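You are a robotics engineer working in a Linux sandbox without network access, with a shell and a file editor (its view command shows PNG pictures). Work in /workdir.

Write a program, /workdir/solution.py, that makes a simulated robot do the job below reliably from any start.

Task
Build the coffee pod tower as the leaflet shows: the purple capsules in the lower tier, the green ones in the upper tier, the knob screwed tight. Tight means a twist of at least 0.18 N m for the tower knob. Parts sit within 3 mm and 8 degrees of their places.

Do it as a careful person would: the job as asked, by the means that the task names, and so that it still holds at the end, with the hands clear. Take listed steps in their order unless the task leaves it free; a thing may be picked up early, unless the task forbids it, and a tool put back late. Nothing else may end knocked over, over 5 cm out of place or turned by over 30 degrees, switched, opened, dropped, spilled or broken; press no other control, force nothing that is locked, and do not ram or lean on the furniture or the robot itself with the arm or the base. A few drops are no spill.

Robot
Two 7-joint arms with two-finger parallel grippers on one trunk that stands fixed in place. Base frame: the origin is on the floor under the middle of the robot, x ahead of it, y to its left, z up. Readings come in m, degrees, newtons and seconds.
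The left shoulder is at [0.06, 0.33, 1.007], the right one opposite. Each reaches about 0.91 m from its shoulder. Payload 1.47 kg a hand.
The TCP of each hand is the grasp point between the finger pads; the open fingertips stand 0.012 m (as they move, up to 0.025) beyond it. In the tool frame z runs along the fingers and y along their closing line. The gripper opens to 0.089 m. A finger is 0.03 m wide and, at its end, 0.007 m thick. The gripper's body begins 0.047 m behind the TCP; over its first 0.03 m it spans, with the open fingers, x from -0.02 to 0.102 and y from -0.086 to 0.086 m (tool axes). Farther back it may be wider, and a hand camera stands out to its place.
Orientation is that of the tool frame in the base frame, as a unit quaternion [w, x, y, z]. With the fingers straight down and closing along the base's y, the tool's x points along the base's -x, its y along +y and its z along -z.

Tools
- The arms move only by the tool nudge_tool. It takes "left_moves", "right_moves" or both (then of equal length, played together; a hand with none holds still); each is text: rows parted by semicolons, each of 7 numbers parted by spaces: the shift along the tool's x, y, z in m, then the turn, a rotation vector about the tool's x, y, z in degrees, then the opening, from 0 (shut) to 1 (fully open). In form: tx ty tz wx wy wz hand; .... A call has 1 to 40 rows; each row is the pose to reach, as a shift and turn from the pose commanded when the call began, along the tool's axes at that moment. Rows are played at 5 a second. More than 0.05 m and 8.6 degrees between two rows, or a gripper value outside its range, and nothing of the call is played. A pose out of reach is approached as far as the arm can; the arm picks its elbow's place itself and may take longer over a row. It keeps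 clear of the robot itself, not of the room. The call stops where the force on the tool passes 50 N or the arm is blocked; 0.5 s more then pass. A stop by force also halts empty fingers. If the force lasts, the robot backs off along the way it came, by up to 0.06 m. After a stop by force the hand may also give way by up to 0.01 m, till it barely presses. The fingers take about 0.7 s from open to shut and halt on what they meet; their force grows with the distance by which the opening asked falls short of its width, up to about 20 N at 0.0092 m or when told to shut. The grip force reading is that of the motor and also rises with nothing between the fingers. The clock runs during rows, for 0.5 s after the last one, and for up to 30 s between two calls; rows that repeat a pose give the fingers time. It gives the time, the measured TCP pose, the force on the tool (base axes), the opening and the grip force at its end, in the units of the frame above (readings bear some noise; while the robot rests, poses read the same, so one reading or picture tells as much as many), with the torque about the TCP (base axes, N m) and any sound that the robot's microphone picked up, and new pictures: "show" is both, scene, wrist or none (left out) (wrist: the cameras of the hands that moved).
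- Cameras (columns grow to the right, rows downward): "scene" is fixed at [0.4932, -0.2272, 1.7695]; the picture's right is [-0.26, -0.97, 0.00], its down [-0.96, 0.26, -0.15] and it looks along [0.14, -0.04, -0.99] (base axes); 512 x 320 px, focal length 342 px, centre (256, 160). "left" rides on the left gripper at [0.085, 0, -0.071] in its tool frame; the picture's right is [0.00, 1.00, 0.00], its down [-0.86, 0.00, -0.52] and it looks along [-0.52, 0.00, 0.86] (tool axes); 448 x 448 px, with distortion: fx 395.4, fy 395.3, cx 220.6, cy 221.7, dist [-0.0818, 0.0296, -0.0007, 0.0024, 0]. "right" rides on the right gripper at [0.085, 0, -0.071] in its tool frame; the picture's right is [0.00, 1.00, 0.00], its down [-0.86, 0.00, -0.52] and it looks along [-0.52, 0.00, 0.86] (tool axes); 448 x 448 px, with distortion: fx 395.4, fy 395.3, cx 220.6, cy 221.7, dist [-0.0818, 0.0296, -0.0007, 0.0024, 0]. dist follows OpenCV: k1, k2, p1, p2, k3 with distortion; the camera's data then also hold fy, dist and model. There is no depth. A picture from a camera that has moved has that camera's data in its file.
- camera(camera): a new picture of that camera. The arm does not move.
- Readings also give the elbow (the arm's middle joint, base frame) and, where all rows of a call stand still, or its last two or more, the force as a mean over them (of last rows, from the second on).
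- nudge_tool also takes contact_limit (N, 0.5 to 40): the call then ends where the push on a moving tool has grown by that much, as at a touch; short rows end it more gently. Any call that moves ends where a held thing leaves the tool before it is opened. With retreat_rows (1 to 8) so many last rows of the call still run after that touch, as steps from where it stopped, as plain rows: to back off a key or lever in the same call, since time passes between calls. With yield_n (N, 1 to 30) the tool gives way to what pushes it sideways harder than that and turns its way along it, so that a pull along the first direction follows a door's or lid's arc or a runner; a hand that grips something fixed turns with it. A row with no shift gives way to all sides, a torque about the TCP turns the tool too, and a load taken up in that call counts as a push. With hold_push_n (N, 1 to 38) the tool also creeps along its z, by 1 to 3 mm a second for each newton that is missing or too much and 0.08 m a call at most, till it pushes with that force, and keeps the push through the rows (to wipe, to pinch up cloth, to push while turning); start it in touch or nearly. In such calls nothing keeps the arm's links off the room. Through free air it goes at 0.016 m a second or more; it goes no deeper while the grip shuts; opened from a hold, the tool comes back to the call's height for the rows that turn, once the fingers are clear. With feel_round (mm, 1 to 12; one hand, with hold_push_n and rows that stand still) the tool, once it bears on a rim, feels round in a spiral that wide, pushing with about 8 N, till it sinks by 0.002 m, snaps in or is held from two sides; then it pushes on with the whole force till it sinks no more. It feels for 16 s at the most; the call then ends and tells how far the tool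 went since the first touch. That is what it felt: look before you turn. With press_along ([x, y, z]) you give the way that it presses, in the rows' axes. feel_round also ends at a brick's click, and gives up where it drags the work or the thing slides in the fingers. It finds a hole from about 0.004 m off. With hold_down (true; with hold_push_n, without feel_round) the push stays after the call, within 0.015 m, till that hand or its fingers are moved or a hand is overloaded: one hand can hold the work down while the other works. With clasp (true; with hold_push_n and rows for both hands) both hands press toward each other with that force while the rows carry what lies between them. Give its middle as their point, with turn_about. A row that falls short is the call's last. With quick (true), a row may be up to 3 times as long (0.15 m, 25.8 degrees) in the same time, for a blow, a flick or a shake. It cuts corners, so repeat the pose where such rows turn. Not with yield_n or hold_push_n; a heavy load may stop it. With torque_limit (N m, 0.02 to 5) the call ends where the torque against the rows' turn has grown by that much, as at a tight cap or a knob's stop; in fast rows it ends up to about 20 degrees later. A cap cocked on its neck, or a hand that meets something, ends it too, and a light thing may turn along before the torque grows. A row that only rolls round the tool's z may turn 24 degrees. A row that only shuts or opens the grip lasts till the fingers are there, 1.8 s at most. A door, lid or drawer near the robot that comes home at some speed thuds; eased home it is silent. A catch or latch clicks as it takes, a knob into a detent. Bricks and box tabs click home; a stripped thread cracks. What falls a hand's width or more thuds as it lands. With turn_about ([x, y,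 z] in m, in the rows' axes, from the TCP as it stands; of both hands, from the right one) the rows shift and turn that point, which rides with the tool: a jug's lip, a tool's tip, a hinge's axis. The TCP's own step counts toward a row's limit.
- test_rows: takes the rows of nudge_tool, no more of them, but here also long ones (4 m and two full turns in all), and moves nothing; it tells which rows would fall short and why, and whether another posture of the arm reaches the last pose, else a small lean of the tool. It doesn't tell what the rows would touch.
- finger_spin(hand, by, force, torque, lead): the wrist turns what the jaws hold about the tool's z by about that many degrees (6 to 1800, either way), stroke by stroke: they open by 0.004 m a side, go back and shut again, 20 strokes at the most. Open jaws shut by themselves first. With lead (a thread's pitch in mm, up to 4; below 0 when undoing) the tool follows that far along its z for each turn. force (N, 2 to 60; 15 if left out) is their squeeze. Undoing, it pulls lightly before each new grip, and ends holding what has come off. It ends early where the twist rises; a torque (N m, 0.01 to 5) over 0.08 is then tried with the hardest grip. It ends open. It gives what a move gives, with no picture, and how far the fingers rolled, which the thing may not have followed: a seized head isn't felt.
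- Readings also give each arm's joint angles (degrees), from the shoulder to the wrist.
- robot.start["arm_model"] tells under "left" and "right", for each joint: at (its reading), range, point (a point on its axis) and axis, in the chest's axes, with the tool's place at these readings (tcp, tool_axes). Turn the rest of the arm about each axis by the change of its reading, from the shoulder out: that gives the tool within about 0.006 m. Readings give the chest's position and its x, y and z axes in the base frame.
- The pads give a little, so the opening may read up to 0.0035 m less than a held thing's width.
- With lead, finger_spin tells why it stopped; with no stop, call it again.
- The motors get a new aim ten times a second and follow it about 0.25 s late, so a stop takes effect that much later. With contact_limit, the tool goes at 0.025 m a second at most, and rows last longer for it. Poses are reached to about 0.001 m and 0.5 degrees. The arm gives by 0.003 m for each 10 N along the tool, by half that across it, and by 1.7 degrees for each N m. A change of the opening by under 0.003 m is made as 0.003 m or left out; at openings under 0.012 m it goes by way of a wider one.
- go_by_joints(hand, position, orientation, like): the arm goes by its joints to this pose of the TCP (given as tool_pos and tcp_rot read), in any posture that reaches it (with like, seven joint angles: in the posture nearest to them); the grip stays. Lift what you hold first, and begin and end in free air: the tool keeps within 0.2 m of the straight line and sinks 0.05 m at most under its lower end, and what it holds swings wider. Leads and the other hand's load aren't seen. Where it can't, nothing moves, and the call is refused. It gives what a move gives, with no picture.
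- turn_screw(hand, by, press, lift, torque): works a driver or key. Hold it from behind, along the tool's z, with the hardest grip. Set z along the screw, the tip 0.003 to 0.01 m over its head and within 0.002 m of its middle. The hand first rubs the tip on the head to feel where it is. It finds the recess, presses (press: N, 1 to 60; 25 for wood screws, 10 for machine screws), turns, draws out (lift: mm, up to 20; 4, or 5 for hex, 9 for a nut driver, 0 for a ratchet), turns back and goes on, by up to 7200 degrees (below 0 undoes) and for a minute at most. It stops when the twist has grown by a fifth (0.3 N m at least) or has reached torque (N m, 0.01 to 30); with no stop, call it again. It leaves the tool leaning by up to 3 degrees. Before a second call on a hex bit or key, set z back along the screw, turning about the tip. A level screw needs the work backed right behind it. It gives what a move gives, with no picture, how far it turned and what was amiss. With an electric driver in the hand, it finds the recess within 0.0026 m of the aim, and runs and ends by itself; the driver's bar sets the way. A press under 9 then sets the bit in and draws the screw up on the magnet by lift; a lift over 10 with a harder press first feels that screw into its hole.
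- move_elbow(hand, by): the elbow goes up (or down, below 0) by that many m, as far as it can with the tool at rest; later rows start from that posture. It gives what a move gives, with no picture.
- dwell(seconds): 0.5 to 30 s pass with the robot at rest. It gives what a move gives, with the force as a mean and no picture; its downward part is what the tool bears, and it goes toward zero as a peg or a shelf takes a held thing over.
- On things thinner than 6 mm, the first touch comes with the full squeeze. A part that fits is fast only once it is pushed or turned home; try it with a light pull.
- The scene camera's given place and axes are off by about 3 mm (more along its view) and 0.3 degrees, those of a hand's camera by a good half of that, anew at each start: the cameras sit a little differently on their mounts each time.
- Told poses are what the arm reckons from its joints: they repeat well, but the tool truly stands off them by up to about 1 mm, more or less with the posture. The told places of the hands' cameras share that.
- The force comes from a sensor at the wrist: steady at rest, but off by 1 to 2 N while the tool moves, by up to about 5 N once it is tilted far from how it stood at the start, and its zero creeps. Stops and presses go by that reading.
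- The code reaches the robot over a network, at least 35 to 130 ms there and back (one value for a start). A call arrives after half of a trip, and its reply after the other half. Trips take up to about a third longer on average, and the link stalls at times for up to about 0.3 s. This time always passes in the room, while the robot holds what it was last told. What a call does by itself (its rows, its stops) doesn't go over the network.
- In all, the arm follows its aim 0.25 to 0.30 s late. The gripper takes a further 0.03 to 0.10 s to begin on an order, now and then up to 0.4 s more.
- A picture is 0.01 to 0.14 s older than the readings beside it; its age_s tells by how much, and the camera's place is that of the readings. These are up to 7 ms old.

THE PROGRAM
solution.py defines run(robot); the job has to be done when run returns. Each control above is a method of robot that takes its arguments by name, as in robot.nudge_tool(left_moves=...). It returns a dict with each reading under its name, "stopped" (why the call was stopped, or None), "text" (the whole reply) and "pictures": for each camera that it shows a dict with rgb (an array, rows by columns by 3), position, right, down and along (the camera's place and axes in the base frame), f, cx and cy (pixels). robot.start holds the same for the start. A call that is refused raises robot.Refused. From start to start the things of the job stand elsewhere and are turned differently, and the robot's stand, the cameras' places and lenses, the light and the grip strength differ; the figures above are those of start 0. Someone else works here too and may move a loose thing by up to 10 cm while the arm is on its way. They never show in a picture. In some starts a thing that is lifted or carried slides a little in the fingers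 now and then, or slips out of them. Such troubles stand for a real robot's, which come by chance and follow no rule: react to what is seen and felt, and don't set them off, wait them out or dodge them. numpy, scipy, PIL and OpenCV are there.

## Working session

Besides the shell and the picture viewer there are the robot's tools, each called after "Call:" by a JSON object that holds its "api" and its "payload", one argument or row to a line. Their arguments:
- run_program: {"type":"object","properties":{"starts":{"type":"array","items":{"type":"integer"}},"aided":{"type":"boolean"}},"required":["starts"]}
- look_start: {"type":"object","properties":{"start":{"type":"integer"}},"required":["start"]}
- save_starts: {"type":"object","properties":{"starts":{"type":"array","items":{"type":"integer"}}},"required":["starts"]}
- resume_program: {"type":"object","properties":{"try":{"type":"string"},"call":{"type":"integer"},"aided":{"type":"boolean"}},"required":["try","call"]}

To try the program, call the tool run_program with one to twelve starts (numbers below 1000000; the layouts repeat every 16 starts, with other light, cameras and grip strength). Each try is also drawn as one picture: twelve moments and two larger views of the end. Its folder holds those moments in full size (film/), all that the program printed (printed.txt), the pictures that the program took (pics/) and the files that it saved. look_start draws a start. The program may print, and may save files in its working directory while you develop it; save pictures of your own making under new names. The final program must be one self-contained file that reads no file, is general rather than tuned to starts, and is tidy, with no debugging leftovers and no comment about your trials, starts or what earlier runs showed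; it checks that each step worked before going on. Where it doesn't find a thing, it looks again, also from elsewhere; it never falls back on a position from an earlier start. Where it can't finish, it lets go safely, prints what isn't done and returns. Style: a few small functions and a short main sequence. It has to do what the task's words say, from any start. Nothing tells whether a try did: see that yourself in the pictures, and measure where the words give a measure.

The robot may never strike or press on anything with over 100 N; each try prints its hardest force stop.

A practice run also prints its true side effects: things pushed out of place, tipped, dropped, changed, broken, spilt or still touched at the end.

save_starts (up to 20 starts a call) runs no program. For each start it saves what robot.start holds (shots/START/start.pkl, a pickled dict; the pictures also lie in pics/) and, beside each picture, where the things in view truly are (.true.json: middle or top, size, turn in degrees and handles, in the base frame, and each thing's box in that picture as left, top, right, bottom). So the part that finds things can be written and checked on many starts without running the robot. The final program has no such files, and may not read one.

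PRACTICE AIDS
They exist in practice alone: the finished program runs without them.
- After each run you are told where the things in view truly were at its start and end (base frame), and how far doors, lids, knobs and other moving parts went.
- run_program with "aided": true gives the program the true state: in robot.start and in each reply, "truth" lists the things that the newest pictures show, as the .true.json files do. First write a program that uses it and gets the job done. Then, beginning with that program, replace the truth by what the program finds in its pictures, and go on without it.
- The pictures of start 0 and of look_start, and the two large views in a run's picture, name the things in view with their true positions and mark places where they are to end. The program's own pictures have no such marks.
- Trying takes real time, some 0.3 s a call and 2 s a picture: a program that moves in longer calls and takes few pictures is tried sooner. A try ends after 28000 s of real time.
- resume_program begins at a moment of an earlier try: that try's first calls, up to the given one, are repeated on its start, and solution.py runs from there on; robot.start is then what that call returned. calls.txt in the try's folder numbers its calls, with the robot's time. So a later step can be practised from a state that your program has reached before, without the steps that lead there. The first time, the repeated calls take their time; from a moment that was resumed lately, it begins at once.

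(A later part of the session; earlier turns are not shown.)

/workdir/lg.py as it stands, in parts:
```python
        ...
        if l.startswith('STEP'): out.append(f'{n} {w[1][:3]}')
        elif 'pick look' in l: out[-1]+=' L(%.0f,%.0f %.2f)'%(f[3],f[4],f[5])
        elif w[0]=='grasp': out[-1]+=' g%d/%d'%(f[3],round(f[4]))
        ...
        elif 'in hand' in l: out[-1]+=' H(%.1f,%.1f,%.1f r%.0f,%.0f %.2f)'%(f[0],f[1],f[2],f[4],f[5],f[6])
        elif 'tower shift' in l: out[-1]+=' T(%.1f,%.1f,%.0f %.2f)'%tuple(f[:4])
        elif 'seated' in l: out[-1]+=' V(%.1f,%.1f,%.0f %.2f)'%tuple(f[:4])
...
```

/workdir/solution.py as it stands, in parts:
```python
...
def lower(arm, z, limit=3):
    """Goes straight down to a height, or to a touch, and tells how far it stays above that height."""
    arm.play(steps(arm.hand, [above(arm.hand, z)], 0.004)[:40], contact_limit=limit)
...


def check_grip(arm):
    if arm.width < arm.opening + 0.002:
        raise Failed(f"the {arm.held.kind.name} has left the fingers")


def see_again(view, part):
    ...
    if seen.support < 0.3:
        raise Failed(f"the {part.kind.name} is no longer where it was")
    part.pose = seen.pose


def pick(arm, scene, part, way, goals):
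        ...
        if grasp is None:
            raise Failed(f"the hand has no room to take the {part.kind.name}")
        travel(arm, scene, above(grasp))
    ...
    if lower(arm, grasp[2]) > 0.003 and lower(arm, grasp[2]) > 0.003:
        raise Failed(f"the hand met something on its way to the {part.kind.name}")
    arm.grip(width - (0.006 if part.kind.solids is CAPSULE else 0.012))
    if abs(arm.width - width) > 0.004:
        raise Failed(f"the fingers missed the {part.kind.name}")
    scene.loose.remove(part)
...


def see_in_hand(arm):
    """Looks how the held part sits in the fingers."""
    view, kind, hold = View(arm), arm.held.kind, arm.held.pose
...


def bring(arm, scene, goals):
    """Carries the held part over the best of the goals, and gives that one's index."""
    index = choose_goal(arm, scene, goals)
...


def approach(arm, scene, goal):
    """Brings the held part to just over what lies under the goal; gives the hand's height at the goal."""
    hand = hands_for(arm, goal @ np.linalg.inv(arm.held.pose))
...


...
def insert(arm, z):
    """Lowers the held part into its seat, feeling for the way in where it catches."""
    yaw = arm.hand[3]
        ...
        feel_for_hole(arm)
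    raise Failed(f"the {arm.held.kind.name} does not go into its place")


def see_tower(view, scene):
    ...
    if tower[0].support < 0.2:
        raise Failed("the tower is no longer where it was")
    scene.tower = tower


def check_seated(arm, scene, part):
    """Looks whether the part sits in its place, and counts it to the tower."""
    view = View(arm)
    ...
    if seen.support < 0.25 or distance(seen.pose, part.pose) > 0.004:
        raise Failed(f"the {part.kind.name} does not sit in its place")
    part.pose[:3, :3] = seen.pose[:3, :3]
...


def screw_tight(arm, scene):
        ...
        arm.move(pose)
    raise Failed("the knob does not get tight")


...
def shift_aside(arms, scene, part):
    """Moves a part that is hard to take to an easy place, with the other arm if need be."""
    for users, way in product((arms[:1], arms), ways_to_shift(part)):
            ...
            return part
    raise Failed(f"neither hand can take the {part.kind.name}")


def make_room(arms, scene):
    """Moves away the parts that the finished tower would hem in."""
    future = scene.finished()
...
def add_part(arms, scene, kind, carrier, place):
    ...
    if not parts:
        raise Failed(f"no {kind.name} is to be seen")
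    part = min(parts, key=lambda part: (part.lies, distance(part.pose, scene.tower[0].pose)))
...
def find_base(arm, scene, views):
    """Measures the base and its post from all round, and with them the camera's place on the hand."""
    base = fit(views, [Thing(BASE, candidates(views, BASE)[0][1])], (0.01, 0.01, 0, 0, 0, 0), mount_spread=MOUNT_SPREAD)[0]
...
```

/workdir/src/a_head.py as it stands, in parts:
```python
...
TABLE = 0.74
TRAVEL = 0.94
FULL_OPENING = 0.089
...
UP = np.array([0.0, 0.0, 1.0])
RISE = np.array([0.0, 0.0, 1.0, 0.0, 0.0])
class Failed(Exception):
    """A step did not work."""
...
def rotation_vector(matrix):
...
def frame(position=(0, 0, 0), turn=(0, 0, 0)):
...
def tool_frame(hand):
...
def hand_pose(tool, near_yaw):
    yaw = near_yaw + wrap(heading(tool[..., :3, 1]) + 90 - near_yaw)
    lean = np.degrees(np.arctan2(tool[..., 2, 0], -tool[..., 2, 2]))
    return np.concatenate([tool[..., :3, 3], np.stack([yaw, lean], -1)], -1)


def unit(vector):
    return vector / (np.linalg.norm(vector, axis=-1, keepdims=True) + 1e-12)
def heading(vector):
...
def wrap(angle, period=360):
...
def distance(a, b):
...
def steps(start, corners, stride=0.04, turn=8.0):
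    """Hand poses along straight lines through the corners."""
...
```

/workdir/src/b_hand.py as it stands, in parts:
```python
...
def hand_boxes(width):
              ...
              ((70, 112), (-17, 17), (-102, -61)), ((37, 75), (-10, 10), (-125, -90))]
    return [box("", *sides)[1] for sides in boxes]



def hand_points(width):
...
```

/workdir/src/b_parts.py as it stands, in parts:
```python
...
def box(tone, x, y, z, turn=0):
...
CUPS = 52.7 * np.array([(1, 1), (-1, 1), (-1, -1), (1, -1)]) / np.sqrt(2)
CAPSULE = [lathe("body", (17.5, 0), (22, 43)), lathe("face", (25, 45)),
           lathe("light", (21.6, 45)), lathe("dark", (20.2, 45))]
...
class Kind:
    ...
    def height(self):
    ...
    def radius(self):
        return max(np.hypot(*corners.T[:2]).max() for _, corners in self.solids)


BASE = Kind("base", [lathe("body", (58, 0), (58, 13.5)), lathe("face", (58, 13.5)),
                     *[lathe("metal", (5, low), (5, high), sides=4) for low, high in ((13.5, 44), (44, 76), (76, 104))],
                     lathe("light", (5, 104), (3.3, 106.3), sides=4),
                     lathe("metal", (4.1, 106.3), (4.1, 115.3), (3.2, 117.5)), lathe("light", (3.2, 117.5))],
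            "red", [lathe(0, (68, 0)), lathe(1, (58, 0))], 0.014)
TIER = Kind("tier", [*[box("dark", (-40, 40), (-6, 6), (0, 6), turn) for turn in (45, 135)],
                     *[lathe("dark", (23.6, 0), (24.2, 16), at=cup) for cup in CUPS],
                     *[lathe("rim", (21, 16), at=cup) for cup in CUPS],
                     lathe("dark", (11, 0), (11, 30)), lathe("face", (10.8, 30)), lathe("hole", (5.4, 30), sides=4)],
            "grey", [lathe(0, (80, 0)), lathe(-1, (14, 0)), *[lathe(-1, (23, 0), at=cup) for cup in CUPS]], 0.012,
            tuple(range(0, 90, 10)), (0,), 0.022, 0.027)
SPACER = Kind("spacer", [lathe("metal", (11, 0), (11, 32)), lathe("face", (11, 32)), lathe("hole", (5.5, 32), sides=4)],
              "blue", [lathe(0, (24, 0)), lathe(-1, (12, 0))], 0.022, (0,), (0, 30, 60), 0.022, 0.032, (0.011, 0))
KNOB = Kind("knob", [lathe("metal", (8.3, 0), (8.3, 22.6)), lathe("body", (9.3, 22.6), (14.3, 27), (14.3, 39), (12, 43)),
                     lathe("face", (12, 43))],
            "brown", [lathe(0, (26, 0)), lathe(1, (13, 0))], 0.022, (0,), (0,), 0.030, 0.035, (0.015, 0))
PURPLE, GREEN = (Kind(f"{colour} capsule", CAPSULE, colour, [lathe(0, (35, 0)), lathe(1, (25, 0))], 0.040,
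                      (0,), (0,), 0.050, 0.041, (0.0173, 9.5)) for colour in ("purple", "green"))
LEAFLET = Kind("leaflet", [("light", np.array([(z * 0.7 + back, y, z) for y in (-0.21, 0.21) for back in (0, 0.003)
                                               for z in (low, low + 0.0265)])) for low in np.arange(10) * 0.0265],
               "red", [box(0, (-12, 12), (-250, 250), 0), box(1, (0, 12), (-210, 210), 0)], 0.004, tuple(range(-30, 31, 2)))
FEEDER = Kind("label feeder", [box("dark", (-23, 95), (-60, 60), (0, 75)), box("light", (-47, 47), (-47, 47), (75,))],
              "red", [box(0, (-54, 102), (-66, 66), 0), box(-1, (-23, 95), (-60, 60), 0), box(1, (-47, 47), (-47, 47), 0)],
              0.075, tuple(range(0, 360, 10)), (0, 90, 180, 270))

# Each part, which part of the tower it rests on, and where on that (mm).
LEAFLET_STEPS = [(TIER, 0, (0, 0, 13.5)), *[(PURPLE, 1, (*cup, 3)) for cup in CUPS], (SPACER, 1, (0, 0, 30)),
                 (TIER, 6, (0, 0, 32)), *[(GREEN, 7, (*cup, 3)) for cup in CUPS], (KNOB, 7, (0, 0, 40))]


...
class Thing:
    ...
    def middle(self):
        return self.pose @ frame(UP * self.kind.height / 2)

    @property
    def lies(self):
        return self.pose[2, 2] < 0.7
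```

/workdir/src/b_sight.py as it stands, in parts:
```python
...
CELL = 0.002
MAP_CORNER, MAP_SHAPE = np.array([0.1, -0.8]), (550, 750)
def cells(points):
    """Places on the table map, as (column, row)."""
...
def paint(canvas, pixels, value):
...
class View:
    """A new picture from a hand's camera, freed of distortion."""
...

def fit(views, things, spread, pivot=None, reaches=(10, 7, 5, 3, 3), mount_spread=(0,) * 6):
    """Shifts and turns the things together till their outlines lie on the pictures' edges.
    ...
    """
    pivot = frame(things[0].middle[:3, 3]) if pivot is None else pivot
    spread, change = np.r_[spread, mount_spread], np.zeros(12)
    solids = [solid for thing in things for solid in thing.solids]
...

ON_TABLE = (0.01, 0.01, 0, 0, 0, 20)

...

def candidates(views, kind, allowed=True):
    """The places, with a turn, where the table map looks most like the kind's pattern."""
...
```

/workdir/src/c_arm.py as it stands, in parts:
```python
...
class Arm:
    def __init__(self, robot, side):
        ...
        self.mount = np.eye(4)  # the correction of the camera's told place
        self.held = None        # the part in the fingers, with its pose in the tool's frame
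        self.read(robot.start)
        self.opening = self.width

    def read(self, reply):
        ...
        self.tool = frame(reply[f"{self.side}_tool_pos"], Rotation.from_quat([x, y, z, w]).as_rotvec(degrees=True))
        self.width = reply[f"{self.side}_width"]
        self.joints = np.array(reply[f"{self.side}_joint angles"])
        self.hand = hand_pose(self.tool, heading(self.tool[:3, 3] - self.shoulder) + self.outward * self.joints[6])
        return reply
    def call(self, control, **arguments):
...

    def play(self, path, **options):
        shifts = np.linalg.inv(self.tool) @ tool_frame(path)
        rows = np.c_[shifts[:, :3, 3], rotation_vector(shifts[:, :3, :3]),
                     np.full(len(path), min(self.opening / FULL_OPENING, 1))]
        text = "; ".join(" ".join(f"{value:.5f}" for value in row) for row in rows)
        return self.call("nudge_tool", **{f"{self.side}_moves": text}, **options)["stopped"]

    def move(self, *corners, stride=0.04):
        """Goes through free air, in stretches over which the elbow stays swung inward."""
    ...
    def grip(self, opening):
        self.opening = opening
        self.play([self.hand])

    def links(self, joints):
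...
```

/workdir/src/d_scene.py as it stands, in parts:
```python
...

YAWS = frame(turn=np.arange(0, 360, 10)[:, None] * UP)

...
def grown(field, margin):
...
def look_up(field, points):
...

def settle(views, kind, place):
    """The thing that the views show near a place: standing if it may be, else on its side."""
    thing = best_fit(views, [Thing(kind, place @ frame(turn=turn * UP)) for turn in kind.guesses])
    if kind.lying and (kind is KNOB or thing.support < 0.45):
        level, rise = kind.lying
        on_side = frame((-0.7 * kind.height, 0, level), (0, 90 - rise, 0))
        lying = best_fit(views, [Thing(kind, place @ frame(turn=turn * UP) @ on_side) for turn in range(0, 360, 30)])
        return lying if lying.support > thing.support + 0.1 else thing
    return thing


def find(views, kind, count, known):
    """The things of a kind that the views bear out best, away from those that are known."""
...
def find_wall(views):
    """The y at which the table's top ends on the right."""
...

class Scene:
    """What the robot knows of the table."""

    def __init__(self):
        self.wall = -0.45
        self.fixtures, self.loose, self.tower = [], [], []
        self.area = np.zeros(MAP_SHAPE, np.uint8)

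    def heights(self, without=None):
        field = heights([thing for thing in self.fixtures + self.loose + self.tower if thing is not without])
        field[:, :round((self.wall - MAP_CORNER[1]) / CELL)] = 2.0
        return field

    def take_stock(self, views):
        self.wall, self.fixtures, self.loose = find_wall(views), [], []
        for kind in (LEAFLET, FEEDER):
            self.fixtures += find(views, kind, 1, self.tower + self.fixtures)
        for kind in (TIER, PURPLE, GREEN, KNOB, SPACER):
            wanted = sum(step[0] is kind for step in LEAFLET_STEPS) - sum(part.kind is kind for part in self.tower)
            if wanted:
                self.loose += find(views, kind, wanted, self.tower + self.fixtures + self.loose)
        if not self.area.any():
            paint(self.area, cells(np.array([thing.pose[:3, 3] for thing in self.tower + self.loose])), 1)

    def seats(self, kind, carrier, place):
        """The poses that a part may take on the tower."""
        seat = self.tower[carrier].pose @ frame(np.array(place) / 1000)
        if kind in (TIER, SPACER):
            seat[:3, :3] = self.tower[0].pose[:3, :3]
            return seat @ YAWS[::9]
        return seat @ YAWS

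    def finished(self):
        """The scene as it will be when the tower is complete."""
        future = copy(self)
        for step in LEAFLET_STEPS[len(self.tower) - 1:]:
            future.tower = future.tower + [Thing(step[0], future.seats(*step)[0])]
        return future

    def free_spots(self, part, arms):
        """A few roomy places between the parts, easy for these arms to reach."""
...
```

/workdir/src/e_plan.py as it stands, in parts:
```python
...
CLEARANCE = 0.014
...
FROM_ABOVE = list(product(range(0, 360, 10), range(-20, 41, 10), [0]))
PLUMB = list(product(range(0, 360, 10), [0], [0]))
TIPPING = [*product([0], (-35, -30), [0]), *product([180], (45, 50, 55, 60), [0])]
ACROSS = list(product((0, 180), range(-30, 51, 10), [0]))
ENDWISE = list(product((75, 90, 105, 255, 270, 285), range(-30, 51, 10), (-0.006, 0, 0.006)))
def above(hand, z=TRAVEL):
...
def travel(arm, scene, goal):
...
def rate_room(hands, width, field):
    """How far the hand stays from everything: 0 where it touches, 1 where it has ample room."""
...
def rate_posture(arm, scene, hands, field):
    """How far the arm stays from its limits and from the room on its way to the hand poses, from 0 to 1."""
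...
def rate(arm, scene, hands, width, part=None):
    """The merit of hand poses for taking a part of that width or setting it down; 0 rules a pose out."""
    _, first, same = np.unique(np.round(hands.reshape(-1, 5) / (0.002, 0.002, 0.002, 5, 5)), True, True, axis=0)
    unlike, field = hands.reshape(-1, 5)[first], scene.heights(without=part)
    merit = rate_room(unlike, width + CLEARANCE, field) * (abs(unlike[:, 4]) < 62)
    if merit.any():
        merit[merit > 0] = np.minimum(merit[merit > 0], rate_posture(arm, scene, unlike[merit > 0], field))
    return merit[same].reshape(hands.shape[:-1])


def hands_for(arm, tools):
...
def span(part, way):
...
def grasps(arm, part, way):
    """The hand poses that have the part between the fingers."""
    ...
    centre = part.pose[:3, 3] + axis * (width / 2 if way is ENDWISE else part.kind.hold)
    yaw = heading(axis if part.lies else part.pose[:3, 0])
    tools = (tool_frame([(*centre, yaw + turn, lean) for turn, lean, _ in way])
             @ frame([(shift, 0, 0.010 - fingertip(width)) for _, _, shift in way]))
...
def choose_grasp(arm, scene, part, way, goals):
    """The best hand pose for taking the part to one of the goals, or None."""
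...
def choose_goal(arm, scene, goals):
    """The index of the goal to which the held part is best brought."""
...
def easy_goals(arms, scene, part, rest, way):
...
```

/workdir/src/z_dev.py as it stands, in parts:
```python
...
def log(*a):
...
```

View /workdir/v/a.png

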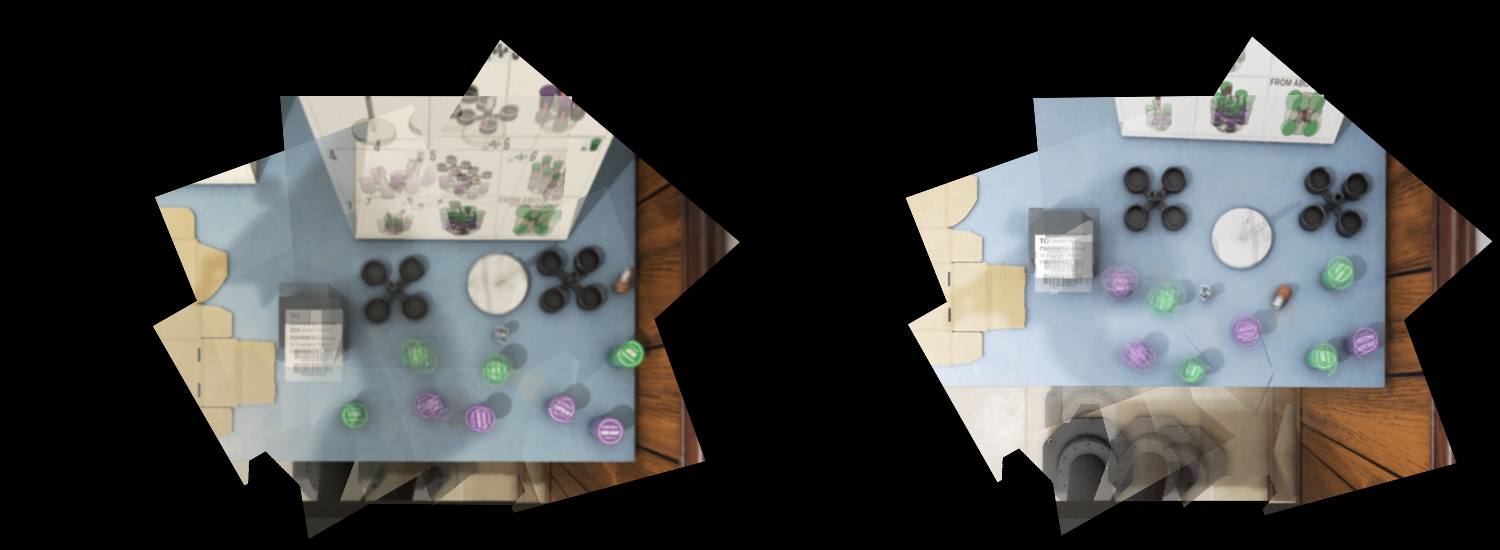

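```bash
cd /workdir && cp -r src src_old && python3 - <<'E'
def sub(f,*pairs):
    s=open(f).read()
    for a,b in pairs:
        assert s.count(a)==1,(f,a,s.count(a))
        s=s.replace(a,b)
    open(f,'w').write(s)

sub('src/a_head.py',
('''def unit(vector):''','''def changes(x=0, y=0, z=0, pitch=0, yaw=0):
    """Frames for all combinations of these shifts and turns."""
    grid = np.array(list(product(*map(np.atleast_1d, (x, y, z, 0, pitch, yaw)))), float)
    return frame(grid[:, :3], grid[:, 3:])


def unit(vector):'''),
('''    lean = np.degrees(np.arctan2(tool[..., 2, 0], -tool[..., 2, 2]))
''','''    lean = np.where(abs(tool[..., 2, 1]) < 0.15, np.degrees(np.arctan2(tool[..., 2, 0], -tool[..., 2, 2])), 180)
'''))

sub('src/b_hand.py',('''    return [box("", *sides)[1] for sides in boxes]


''','''    return [box("", *sides)[1] for sides in boxes]

'''))

sub('src/b_parts.py',
('''        return max(np.hypot(*corners.T[:2]).max() for _, corners in self.solids)
''','''        return max(np.hypot(*corners.T[:2]).max() for _, corners in self.solids)

    @property
    def on_side(self):
        return frame((-0.7 * self.height, 0, self.lying[0]), (0, 90 - self.lying[1], 0))
'''),
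('''# Each part, which part of the tower it rests on, and where on that (mm).
LEAFLET_STEPS = [(TIER, 0, (0, 0, 13.5)), *[(PURPLE, 1, (*cup, 3)) for cup in CUPS], (SPACER, 1, (0, 0, 30)),
                 (TIER, 6, (0, 0, 32)), *[(GREEN, 7, (*cup, 3)) for cup in CUPS], (KNOB, 7, (0, 0, 40))]
''','''# By its number in the order of building: each part, the part that it rests on (the base is 0), and where on that (mm).
PLAN = dict(enumerate([(TIER, 0, (0, 0, 14)), *[(PURPLE, 1, (*cup, 3)) for cup in CUPS], (SPACER, 1, (0, 0, 30)),
                       (TIER, 6, (0, 0, 32)), *[(GREEN, 7, (*cup, 3)) for cup in CUPS], (KNOB, 7, (0, 0, 39))], 1))
UPPER_TIER, LAST = 7, 12
'''),
('''        return self.pose @ frame(UP * self.kind.height / 2)
''','''        return frame(self.pose[:3, 3] + self.pose[:3, 2] * self.kind.height / 2)

    @property
    def stands(self):
        return self.pose[2, 2] > 0.7
'''),
('return self.pose[2, 2] < 0.7','return abs(self.pose[2, 2]) < 0.7'))

s=open('src/b_sight.py').read()
a=s.index('ON_TABLE ='); b=s.index('def candidates')
s=s[:a]+'''def search(views, things, pivot, starts, spread=(0.01, 0.01, 0, 0, 0, 20), enough=1.0, **options):
    """The best fit of the things, begun from each of these changes about the pivot till one is good enough."""
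    fits = []
    for start in pivot @ starts:
        guess = [Thing(thing.kind, start @ np.linalg.inv(pivot) @ thing.pose) for thing in things]
        fits.append(fit(views, guess, start, spread, **options))
        if fits[-1][0].support > enough:
            break
    return max(fits, key=lambda fitted: fitted[0].support)


'''+s[b:]
s=s.replace("def fit(views, things, spread, pivot=None, reaches","def fit(views, things, pivot, spread, reaches").replace("    pivot = frame(things[0].middle[:3, 3]) if pivot is None else pivot\n","")
open('src/b_sight.py','w').write(s)

sub('src/c_arm.py',
('''        self.held = None        # the part in the fingers, with its pose in the tool's frame
''','''        self.held = None        # the part in the fingers, with its pose in the tool's frame
        self.grasp = None       # the hand pose in which it was taken
'''),
('''    def play(self, path, **options):
        shifts = np.linalg.inv(self.tool) @ tool_frame(path)
        rows = np.c_[shifts[:, :3, 3], rotation_vector(shifts[:, :3, :3]),
                     np.full(len(path), min(self.opening / FULL_OPENING, 1))]
        text = "; ".join(" ".join(f"{value:.5f}" for value in row) for row in rows)
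        return self.call("nudge_tool", **{f"{self.side}_moves": text}, **options)["stopped"]
''','''    def nudge(self, rows, **options):
        """Plays shifts and turns in the tool's axes; tells why it was stopped, if it was."""
        rows = np.c_[rows, np.full(len(rows), self.opening / FULL_OPENING)]
        text = "; ".join(" ".join(f"{value:.5f}" for value in row) for row in rows)
        return self.call("nudge_tool", **{f"{self.side}_moves": text}, **options)["stopped"]

    def play(self, path, **options):
        shifts = np.linalg.inv(self.tool) @ tool_frame(path)
        return self.nudge(np.c_[shifts[:, :3, 3], rotation_vector(shifts[:, :3, :3])], **options)

    def roll(self, turns, depth=0.0, **options):
        return self.nudge([(0, 0, depth, 0, 0, turn) for turn in turns], **options)
'''),
('''        self.opening = opening
        self.play([self.hand])
''','''        self.opening = min(opening, FULL_OPENING)
        self.roll([0])
'''),
('''        self.width = reply[f"{self.side}_width"]
''','''        self.width = reply[f"{self.side}_width"]
        self.push, self.twist = reply[f"{self.side}_wrist_force"][2], reply[f"{self.side}_ft_torque"][2]
'''))

s=open('src/d_scene.py').read()
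a=s.index('def settle'); b=s.index('def find(')
s=s[:a]+'''def settle(views, kind, place):
    """The thing that the views show near a place: standing if it may be, else on its side or its head."""
    thing, = search(views, [Thing(kind, place)], place, changes(yaw=kind.guesses))
    if kind.lying and (kind is KNOB or thing.support < 0.55):
        for rest, starts in (kind.on_side, YAWS[::3]), (frame(UP * kind.height, (0, 180, 0)), YAWS[:1]):
            fallen, = search(views, [Thing(kind, place @ rest)], place, starts)
            if fallen.support > thing.support + 0.05:
                thing = fallen
    return thing


'''+s[b:]
a=s.index('class Scene'); b=s.index('    def free_spots')
s=s[:a]+'''class Scene:
    """What the robot knows of the table."""

    def __init__(self):
        self.wall = -0.45
        self.fixtures, self.loose = [], []
        self.tower = {}  # the base and the parts that are in their places, by their numbers
        self.area = np.zeros(MAP_SHAPE, np.uint8)

    @property
    def things(self):
        return [*self.fixtures, *self.loose, *self.tower.values()]

    @property
    def missing(self):
        return [number for number in PLAN if number not in self.tower]

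    def heights(self, without=None):
        field = heights([thing for thing in self.things if thing is not without])
        field[:, :round((self.wall - MAP_CORNER[1]) / CELL)] = 2.0
        return field

    def take_stock(self, views):
        """Finds the leaflet, the label feeder and the parts that are not accounted for."""
        self.fixtures = []
        for view in views:
            view.hidden = [solid for thing in self.things for solid in thing.solids]
        for kind in (LEAFLET, FEEDER):
            self.fixtures += find(views, kind, 1, self.things)
        for kind in (TIER, PURPLE, GREEN, KNOB, SPACER):
            wanted = sum(step[0] is kind for step in PLAN.values()) - sum(thing.kind is kind for thing in self.things)
            if wanted > 0:
                self.loose += find(views, kind, wanted, self.things)
        if not self.area.any():
            paint(self.area, cells(np.array([thing.pose[:3, 3] for thing in (self.tower[0], *self.loose)])), 1)

    def seats(self, number):
        """The poses that a part may take on the tower."""
        kind, carrier, place = PLAN[number]
        seat = self.tower[carrier].pose @ frame(np.array(place) / 1000)
        if kind in (TIER, SPACER):
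            seat[:3, :3] = self.tower[0].pose[:3, :3]
            return seat @ YAWS[::9]
        return seat @ YAWS

    def finished(self):
        """The scene as it will be when the tower is complete."""
        future = copy(self)
        for number in self.missing:
            future.tower = {**future.tower, number: Thing(PLAN[number][0], future.seats(number)[0])}
        return future

'''+s[b:]
s=s.replace("YAWS = frame(turn=np.arange(0, 360, 10)[:, None] * UP)","YAWS = changes(yaw=range(0, 360, 10))")
open('src/d_scene.py','w').write(s)

sub('src/e_plan.py',
("(abs(unlike[:, 4]) < 62)","(abs(unlike[:, 4]) < 66)"),
('''    _, first, same = np.unique(np.round(hands.reshape(-1, 5) / (0.002, 0.002, 0.002, 5, 5)), True, True, axis=0)
    unlike, field = hands.reshape(-1, 5)[first], scene.heights(without=part)
    merit = rate_room(unlike, width + CLEARANCE, field) * (abs(unlike[:, 4]) < 66)
    if merit.any():
        merit[merit > 0] = np.minimum(merit[merit > 0], rate_posture(arm, scene, unlike[merit > 0], field))
''','''    _, first, same = np.unique(np.round(hands.reshape(-1, 5) / (0.002, 0.002, 0.002, 5, 5)), True, True, axis=0)
    unlike, field = hands.reshape(-1, 5)[first], scene.heights(without=part)
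    merit = 1.0 * (abs(unlike[:, 4]) < 66)
    if merit.any():
        merit[merit > 0] = rate_room(unlike[merit > 0], width + CLEARANCE, field)
    if merit.any():
        merit[merit > 0] = np.minimum(merit[merit > 0], rate_posture(arm, scene, unlike[merit > 0], field))
'''),
("    yaw = heading(axis if part.lies else part.pose[:3, 0])\n","    yaw = heading(part.pose[:3, 1]) - 90\n"),
("(45, 50, 55, 60), [0])]","(45, 50, 55, 60, 65), [0])]"))
E
cat > src/f_job.py <<'E'


# ---------------------------------------------------------------- looking

VIEWPOINTS = np.array([(0.42, -0.25, 1.1, -70, 40), (0.58, -0.25, 1.1, -40, 45), (0.62, -0.15, 1.1, 0, 40),
                       (0.58, 0.02, 1.1, 20, 35), (0.42, 0.02, 1.1, 30, 31), (0.42, -0.18, 1.1, 0, 31)])
ELSEWHERE = np.array([(0, 0, 0, 0, 0), (0.03, 0.04, -0.03, 15, -8), (-0.02, 0.02, 0.03, -10, 4)])
MOUNT_SPREAD = (0.002, 0.002, 0.002, 0.2, 0.2, 0.2)


def look_from(arm, scene, hands):
    arm.opening = FULL_OPENING
    travel(arm, scene, above(hands[0], max(hands[0, 2], TRAVEL)))
    views = []
    for hand in hands:
        arm.move(hand)
        views.append(View(arm))
    return views


def look_round(arm, scene, base, z):
    ahead = heading(base.pose[:3, 3] - arm.shoulder)
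    return look_from(arm, scene, np.array([(*base.pose[:2, 3], z, ahead + turn, 0) for turn in (-100, -35, 30, 95)]))


def find_base(arm, scene, views):
    """Measures the base and its post from all round, and with them the camera's place on the hand."""
    places = [place for _, place in candidates(views, BASE)[:3]] + [base.pose for base in scene.tower.values()]
    if not places:
        raise Failed("the base is not to be seen")
    arm.mount, sliding = np.eye(4), (0.01, 0.01, 0, 0, 0, 0)
    base = max((settle(views, BASE, place) for place in places), key=lambda thing: thing.support)
    base, = fit(views, [base], base.pose, sliding, mount_spread=MOUNT_SPREAD)
    close = look_round(arm, scene, base, 0.89)
    base, = fit(views + close, [base], base.pose, sliding, mount_spread=MOUNT_SPREAD)
    base, = search(close, [base], base.pose, changes(yaw=range(0, 90, 15)), (0.001, 0.001, 0, 0, 0, 10), reaches=(3, 3, 2, 2))
    base, = fit(views + close, [base], base.pose, (0.01, 0.01, 0, 0, 0, 5), (3, 3, 2, 2), MOUNT_SPREAD)
    log("  base", base.pose[:3, 3], heading(base.pose[:3, 0]), base.support, "mount", arm.mount[:3, 3] * 1000, [round(fit([view], [base], base.pose, (0,) * 6, (3,))[0].support, 2) for view in close])
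    if min(fit([view], [base], base.pose, (0,) * 6, (3,))[0].support for view in close) < 0.3:
        raise Failed("the base is not where it was seen")
    scene.tower = {0: base}


def see_tower(views, scene):
    """Follows the tower where it has slid or turned."""
    starts = [*changes(yaw=(0, 8, -8)), *changes((-0.006, 0.006), (-0.006, 0.006), yaw=(0, 8, -8)), *YAWS]
    parts = search(views, scene.tower.values(), scene.tower[0].pose, starts, (0.003, 0.003, 0, 0, 0, 2), 0.45)
    log("  tower shift", (parts[0].pose - scene.tower[0].pose)[:2, 3] * 1000, "%.1f" % wrap(heading(parts[0].pose[:3, 0]) - heading(scene.tower[0].pose[:3, 0])), "%.2f" % parts[0].support)
    if parts[0].support < 0.3:
        raise Failed("the tower is no longer where it was")
    scene.tower = dict(zip(scene.tower, parts))


def review(arm, scene):
    """Looks which of the places that lie open hold their parts; a part that is stuck over its place counts as loose."""
    views = look_round(arm, scene, scene.tower[0], TRAVEL + 0.02)
    see_tower(views, scene)
    scene.loose = []
    for number, (kind, carrier, _) in PLAN.items():
        covered = number in scene.tower and (kind is TIER or number < UPPER_TIER and UPPER_TIER in scene.tower)
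        if carrier in scene.tower and not covered:
            seat = scene.tower.pop(number).pose if number in scene.tower else scene.seats(number)[0]
            starts = changes(z=(0, -0.008, 0.008, 0.016) if kind not in (TIER, SPACER) else np.arange(0, 0.84 - seat[2, 3], 0.01))
            part, = search(views, [Thing(kind, seat)], seat, starts, (0.003, 0.003, 0.003, 0, 0, 3), 0.6)
            log("  review", number, (part.pose - seat)[:3, 3] * 1000, "%.2f" % part.support)
            if part.support > 0.45 and distance(part.pose, seat) < 0.004 and part.pose[2, 3] < seat[2, 3] + 0.004:
                scene.tower[number] = Thing(kind, part.pose if kind in (TIER, KNOB) else seat)
            elif part.support > 0.45:
                scene.loose.append(part)


def look_around(arm, scene, attempt):
    views = look_from(arm, scene, VIEWPOINTS + ELSEWHERE[attempt % len(ELSEWHERE)])
    scene.wall = find_wall(views)
    if len(scene.tower) < 2:
        find_base(arm, scene, views)
    if attempt:
        review(arm, scene)
    scene.take_stock(views)
    log("  stock", scene.wall, [(t.kind.name[:3], *np.round(t.middle[:2, 3] * 1000).astype(int).tolist(), round(float(t.pose[2, 2])), round(float(t.support), 2)) for t in scene.fixtures + scene.loose])


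def see_again(arm, part):
    """Looks closely at a part before it is taken."""
    starts = changes((0, -0.007, 0.007), (0, -0.007, 0.007), yaw=(0, -20, 20) if part.lies else part.kind.guesses)
    seen, = search([View(arm)], [part], part.middle, starts)
    log("  pick look", part.kind.name, seen.pose[:3, 3], "shift", (seen.pose - part.pose)[:2, 3] * 1000, "%.2f" % seen.support)
    if seen.support < 0.4:
        raise Failed(f"the {part.kind.name} is no longer where it was")
    part.pose = seen.pose


def see_in_hand(arm):
    """Looks how the held part sits in the fingers."""
    view, kind, hold = View(arm), arm.held.kind, arm.held.pose
    pivot = arm.tool @ frame(hold[:3, 3] + hold[:3, 2] * kind.hold, (0, np.degrees(np.arctan2(hold[0, 2], hold[2, 2])), 0))
    starts = changes(x=(0, -0.007, 0.007), z=(0, -0.007, 0.007), pitch=(0, -15, 15))
    seen, = search([view], [Thing(kind, arm.tool @ hold)], pivot, starts, (0.004, 0.0007, 0.004, 0, 5, 4), 0.55)
    change = np.linalg.inv(pivot) @ seen.pose @ np.linalg.inv(view.tool @ hold) @ pivot
    log("  in hand", change[:3, 3] * 1000, rotation_vector(change[:3, :3]), "%.2f" % seen.support)
    if seen.support < 0.35:
        raise Failed(f"the {kind.name} sits askew in the fingers")
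    arm.held.pose, view.hidden = np.linalg.inv(arm.tool) @ seen.pose, seen.solids
    return view


def check_seated(arm, scene, number, seat):
    """Looks whether the part sits in its place, and counts it to the tower."""
    view = View(arm)
    scene.tower[number] = Thing(PLAN[number][0], seat)
    see_tower([view], scene)
    part = scene.tower[number]
    seen, = fit([view], [part], part.pose, (0.003, 0.003, 0, 0, 0, 4))
    log("  seated", (seen.pose - part.pose)[:2, 3] * 1000, "%.1f" % wrap(heading(seen.pose[:3, 0]) - heading(part.pose[:3, 0])), "%.2f" % seen.support)
    if seen.support < 0.35 or distance(seen.pose, part.pose) > 0.0035:
        del scene.tower[number]
        raise Failed(f"the {part.kind.name} does not sit in its place")
    part.pose[:3, :3] = seen.pose[:3, :3]


# ---------------------------------------------------------------- handling

def lower(arm, z, limit=3):
    """Goes straight down to a height, or to a touch, and tells how far it stays above that height."""
    if arm.hand[2] > z + 0.0001:
        arm.play(steps(arm.hand, [above(arm.hand, z)], 0.004)[:40], contact_limit=limit)
    return arm.hand[2] - z


def squeeze(arm, part, width):
    arm.grip(width - (0.006 if part.kind.solids is CAPSULE and part.pose[2, 2] > -0.7 else 0.012))
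    if not arm.opening + 0.003 < arm.width < width + 0.004:
        raise Failed(f"the fingers missed the {part.kind.name}")


def check_grip(arm):
    if arm.width < arm.opening + 0.002:
        raise Failed(f"the {arm.held.kind.name} has left the fingers")


def pick(arm, scene, part, way, goals):
    """Takes the part so that it can go to one of the goals; tells whether the hand has room for that."""
    width = span(part, way)
    for looked in (False, True):
        grasp = choose_grasp(arm, scene, part, way, goals)
        if grasp is None:
            return False
        arm.opening = width + CLEARANCE
        if (abs(grasp - arm.hand) > (0.008, 0.008, 1, 6, 6)).any():
            travel(arm, scene, above(grasp))
        arm.move(grasp + RISE * (0.04 if looked else 0.08))
        if not looked:
            see_again(arm, part)
    log("  grasp", grasp)
    if lower(arm, grasp[2]) > 0.003 and lower(arm, grasp[2]) > 0.003:
        raise Failed(f"the hand met something on its way to the {part.kind.name}")
    squeeze(arm, part, width)
    scene.loose.remove(part)
    arm.held, arm.grasp = Thing(part.kind, np.linalg.inv(tool_frame(grasp)) @ part.pose), grasp
    return True


def hand_at(arm, goal):
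    """The hand pose that has the held part at the goal."""
    return hands_for(arm, goal @ np.linalg.inv(arm.held.pose))


def bring(arm, scene, goals):
    """Carries the held part over the best of the goals, and gives that one's index."""
    index = choose_goal(arm, scene, goals)
    travel(arm, scene, above(hand_at(arm, goals[index])))
    check_grip(arm)
    return index


def approach(arm, scene, goal):
    """Brings the held part to just over what lies under the goal; gives the hand's height at the goal."""
    hand = hand_at(arm, goal)
    beneath = look_up(grown(scene.heights(), arm.held.kind.radius), goal[:3, 3])
    log("  place", hand)
    arm.move(above(hand), hand + RISE * (max(beneath - goal[2, 3], 0) + 0.012))
    return hand[2]


def let_go(arm):
    arm.held = None
    arm.grip(arm.width + CLEARANCE)
    arm.move(above(arm.hand, max(arm.hand[2], TRAVEL)))


def put_down(arm, scene, goals):
    part = Thing(arm.held.kind, goals[bring(arm, scene, goals)])
    if part.stands:
        see_in_hand(arm)
    lower(arm, approach(arm, scene, part.pose) - 0.002, 1.5)
    check_grip(arm)
    let_go(arm)
    scene.loose.append(part)
    return part


def insert(arm, z, tolerance):
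    """Lowers the held part into its seat, feeling for the way in where it catches."""
    yaw = arm.hand[3]
    for turn in (0, 0, 5, -5, 10, -10):
        gap = lower(arm, z - 0.001) - 0.001
        check_grip(arm)
        log("  gap", gap)
        if gap < tolerance:
            return
        if turn:
            arm.move(np.array([*arm.hand[:3] + 0.003 * UP, yaw + turn, arm.hand[4]]))
        arm.roll([0] * 5, hold_push_n=4, feel_round=2, press_along=(-arm.tool[2, :3]).tolist())
    raise Failed(f"the {arm.held.kind.name} does not go into its place")


def park(arm, scene):
    """Puts back what the hand holds and takes it out of the way."""
    if arm.held and arm.width > arm.opening + 0.002:
        travel(arm, scene, above(arm.grasp))
        arm.move(arm.grasp + 0.05 * RISE)
        lower(arm, arm.grasp[2], 1.5)
    let_go(arm)
    travel(arm, scene, np.array([0.40, 0.42 if arm.side == "left" else -0.26, 1.08, 0, 0]))


# ---------------------------------------------------------------- getting parts ready

def way_to_use(part):
    return TIPPING if not part.stands else PLUMB if part.kind is KNOB else FROM_ABOVE


def ways_to_shift(part):
    return (ACROSS, ENDWISE) if part.lies else (FROM_ABOVE,)


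def shift_aside(arms, scene, part):
    """Moves a part that is hard to take to an easy place, with the other arm if need be."""
    for users, way in product((arms[:1], arms), ways_to_shift(part)):
        arm, goals = users[-1], easy_goals(users, scene, part, part.pose, way_to_use(part))
        if choose_grasp(arm, scene, part, way, goals) is not None:
            for idle in users[:-1]:
                park(idle, scene)
            shifted = pick(arm, scene, part, way, goals) and put_down(arm, scene, goals)
            for helper in users[1:]:
                park(helper, scene)
            if shifted:
                return shifted
    raise Failed(f"neither hand can take the {part.kind.name}")


def make_room(arms, scene):
    """Moves away the parts that the finished tower would hem in."""
    future = scene.finished()
    future.loose = []
    for part in [part for part in scene.loose if part.kind is not TIER]:
        if distance(part.pose, scene.tower[0].pose) < 0.18 and all(
                rate(arms[0], future, grasps(arms[0], part, way), span(part, way)).max() < 0.25 for way in ways_to_shift(part)):
            shift_aside(arms, scene, part)


def take(arms, scene, part, goals):
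    if not pick(arms[0], scene, part, way_to_use(part), goals):
        part = shift_aside(arms, scene, part)
        if not pick(arms[0], scene, part, way_to_use(part), goals):
            raise Failed(f"the hand has no room to take the {part.kind.name}")


def tip_up(arms, scene, part):
    """Turns a part from its head on to its side, or from its side on to its foot."""
    tipped = Thing(part.kind, frame(TABLE * UP) @ (np.eye(4) if part.lies else part.kind.on_side))
    goals = easy_goals(arms[:1], scene, part, tipped.pose, way_to_use(tipped))
    take(arms, scene, part, goals)
    return put_down(arms[0], scene, goals)


def add_part(arms, scene, number):
    arm, kind = arms[0], PLAN[number][0]
    log("STEP", kind.name)
    if number == UPPER_TIER:
        make_room(arms, scene)
    parts = [part for part in scene.loose if part.kind is kind]
    if not parts:
        raise Failed(f"no {kind.name} is to be seen")
    part = min(parts, key=lambda part: (not part.stands, distance(part.pose, scene.tower[0].pose)))
    while not part.stands:
        part = tip_up(arms, scene, part)
    take(arms, scene, part, scene.seats(number))
    index = bring(arm, scene, scene.seats(number))
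    see_tower([see_in_hand(arm)], scene)
    seat = scene.seats(number)[index]
    if kind is KNOB:
        start_thread(arm, scene, seat)
    else:
        insert(arm, approach(arm, scene, seat), 0.004)
    let_go(arm)
    check_seated(arm, scene, number, seat)


# ---------------------------------------------------------------- the knob

TIGHT = 0.18
STROKE = np.arange(24, 241, 24)


def start_thread(arm, scene, seat):
    """Sets the held knob on the stud and turns it till a light pull no longer lifts it."""
    turn = heading(seat[:3, 3] - arm.shoulder) + 60 - hand_at(arm, seat)[3]
    path = hand_at(arm, seat @ changes(yaw=turn - np.arange(0, 140, 7)))
    travel(arm, scene, above(path[0]))
    for _ in range(3):
        z = approach(arm, scene, seat @ frame(turn=turn * UP))
        free = arm.push
        insert(arm, z, 0.002)
        arm.play(path + (*arm.hand[:3] - path[0, :3] - 0.0005 * UP, 0, 0))
        log("  turned", arm.hand, arm.push - free)
        arm.play([arm.hand + 0.002 * RISE] * 3)
        check_grip(arm)
        log("  pulled", arm.hand, arm.push - free)
        if arm.push < free - 1.2:
            arm.play([arm.hand - 0.001 * RISE])
            return
    raise Failed("the knob does not catch the thread")


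def tighten(arm):
    """Turns on in small steps, bearing down so that the tower stays; gives the greatest twist."""
    slack, z, twists = arm.twist, arm.hand[2], [0]
    arm.grip(0)
    while len(twists) < 16 and max(twists) < 1.35 * TIGHT and arm.hand[2] > z - 0.003:
        arm.roll([2, 4, 4, 4], hold_push_n=3)
        twists.append(arm.twist - slack)
    log("  twists", np.round(twists, 2).tolist())
    return max(twists)


def screw_tight(arm, scene):
    """Runs the knob down stroke by stroke, and tightens it where it meets its seat."""
    log("STEP screw")
    knob, axis = scene.tower[LAST], scene.tower[UPPER_TIER].pose[:3, 3]
    start = np.array([*axis + 0.086 * UP, heading(axis - arm.shoulder) + 110, 0])
    arm.opening = free = KNOB.width + CLEARANCE
    travel(arm, scene, above(start))
    for _ in range(20):
        if arm.hand[2] > start[2] + 0.01 and lower(arm, start[2]) > 0.003:
            raise Failed("the hand met something on its way to the knob")
        arm.move(start)
        squeeze(arm, knob, KNOB.width)
        seated = arm.roll([0, *STROKE], 0.0008, torque_limit=0.08)
        arm.grip(free)
        if not seated:
            arm.roll(-STROKE)
            continue
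        arm.move(start - (0, 0, 0, 60, 0))
        twist = tighten(arm)
        arm.grip(free)
        if twist >= TIGHT:
            let_go(arm)
            knob.pose[2, 3] = axis[2] + TIER.height
            return
    raise Failed("the knob does not get tight")


# ---------------------------------------------------------------- the job

ATTEMPTS = 8


def build(arms, scene, attempt):
    """Goes on with the tower from how things stand now."""
    if attempt:
        park(arms[0], scene)
    park(arms[1], scene)
    look_around(arms[0], scene, attempt)
    for number in scene.missing:
        add_part(arms, scene, number)
    screw_tight(arms[0], scene)
    review(arms[0], scene)
    if scene.missing:
        raise Failed("not all parts have stayed in their places")


def run(robot):
    arms, scene = (Arm(robot, "right"), Arm(robot, "left")), Scene()
    for attempt in range(ATTEMPTS):
        try:
            build(arms, scene, attempt)
            print("The tower is built and its knob is tight.")
            break
        except (Failed, robot.Refused) as failure:
            log("FAILED", failure)
            print(f"Held up: {failure}.")
    else:
        print("Not done:", ", ".join([*(f"placing a {PLAN[number][0].name}" for number in scene.missing), "tightening the knob"]))
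    for arm in arms:
        try:
            park(arm, scene)
        except (Failed, robot.Refused):
            arm.grip(arm.width + CLEARANCE)
E
cat offline.py fake.py
```

```text
# kinematic dry run of the whole job on recorded scenes, with perception stubbed
from dev import *
import time,sys,os,pickle,types
from fake import Fake
from truth import things
G=load_src(); G['log']=lambda *a:None
g=types.SimpleNamespace(**G)
def scene_of(run):
    f=f'/workdir/v/scene_{run}.pkl'
    if not os.path.exists(f):
        V,T,b=calibrated(G,run); sc=g.Scene(); sc.tower=[b]; sc.take_stock(V[:6])
        pickle.dump((sc.wall,sc.area,[[(t.kind.name,t.pose) for t in l] for l in (sc.fixtures,sc.loose,sc.tower)]),open(f,'wb'))
    sc=g.Scene(); sc.wall,sc.area,L=pickle.load(open(f,'rb')); K={G[n].name:G[n] for n in NAMES.values()}
    sc.fixtures,sc.loose,sc.tower=[[g.Thing(K[n],p,1) for n,p in l] for l in L]
    return sc
def dry(run):
    sc=scene_of(run); F=Fake(G,int(run.split('start')[1])%16); arms=(g.Arm(F,'right'),g.Arm(F,'left')); out=[]
    H=dict(G)
    G.update(View=lambda arm:None,best_fit=lambda v,gs:g.Thing(gs[0].kind,gs[0].pose,1),see_in_hand=lambda a:None,see_tower=lambda v,s:None,
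             check_seated=lambda a,s,p:s.tower.append(p),check_grip=lambda a:None,screw_tight=lambda a,s:None)
    def lg(*a):
        if a[0] in('  grasp','  place'):
            h=a[1]; out.append('%s(%.0f,%.0f)'%(a[0][2],h[3]-g.heading(h[:3]-arms[0].shoulder),h[4]))
    G['log']=lg
    g.park(arms[1],sc); g.travel(arms[0],sc,g.VIEWPOINTS[0])
    for v in g.VIEWPOINTS: arms[0].move(v)
    t0=time.time()
    for st in g.LEAFLET_STEPS:
        out.append('| '+st[0].name[:3])
        try: g.add_part(arms,sc,*st)
        except g.Failed as e: out.append('FAILED '+str(e)); break
    G.update(H)
    Q=np.array(F.hist['right']); L=arms[0].links(Q)[1]
    print(run,'%.0fs'%(time.time()-t0),len(F.calls),'calls',sum(c[1] for c in F.calls if c[0]=='nudge'),'rows; qmin',Q.min(0).round(),'qmax',Q.max(0).round(),'elbow %.3f W %.3f'%(L[:,3,1].min()-sc.wall,L[:,4,1].min()-sc.wall),'left',len(F.hist['left']),'\n   ',' '.join(out),flush=True)
for run in sys.argv[1:]: dry(run)
# kinematic stand-in for the robot, for offline checks of the motion code
import pickle,numpy as np
from scipy.spatial.transform import Rotation
class Fake:
    def __init__(s,G,start):
        s.G=G; s.start=pickle.load(open(f'/workdir/shots/{start}/start.pkl','rb')); s.rep=dict(s.start); s.rep['stopped']=None
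        s.arms={k:G['Arm'](s,k) for k in('left','right')}; s.hist={'left':[],'right':[]}; s.calls=[]
    def put(s,side,q,w=None):
        A=s.arms[side]; T=A.links(q)[0]; x,y,z,ww=Rotation.from_matrix(T[:3,:3]).as_quat()
        s.rep=dict(s.rep); s.rep.update({side+'_tool_pos':T[:3,3],side+'_tcp_rot':[ww,x,y,z],side+'_joint angles':q})
        if w is not None: s.rep[side+'_width']=w
        A.read(s.rep); return s.rep
    def nudge_tool(s,**k):
        side='left' if 'left_moves' in k else 'right'; A=s.arms[side]; G=s.G
        rows=np.array([r.split() for r in k[side+'_moves'].split(';')],float); T=A.tool@G['frame'](rows[:,:3],rows[:,3:6])
        H=np.c_[T[:,:3,3],G['heading'](T[:,:3,1])+90,np.degrees(np.arctan2(T[:,2,0],-T[:,2,2]))]
        Q=A.predict(A.joints,np.repeat(H,2,0)); s.hist[side]+=list(Q); s.calls.append(('nudge',len(rows)))
        w=rows[-1,6]*0.089
        if len(rows)==1 and w<A.width-0.015: s.stop=A.width-0.014
        if w>getattr(s,'stop',0): s.stop=0
        return s.put(side,Q[-1],max(w,s.stop))
    def move_elbow(s,hand,by):
        A=s.arms[hand]; Q=A.predict(A.joints,[A.hand]*12,True); s.hist[hand]+=list(Q); s.calls.append(('elbow',by)); return s.put(hand,Q[-1])
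```

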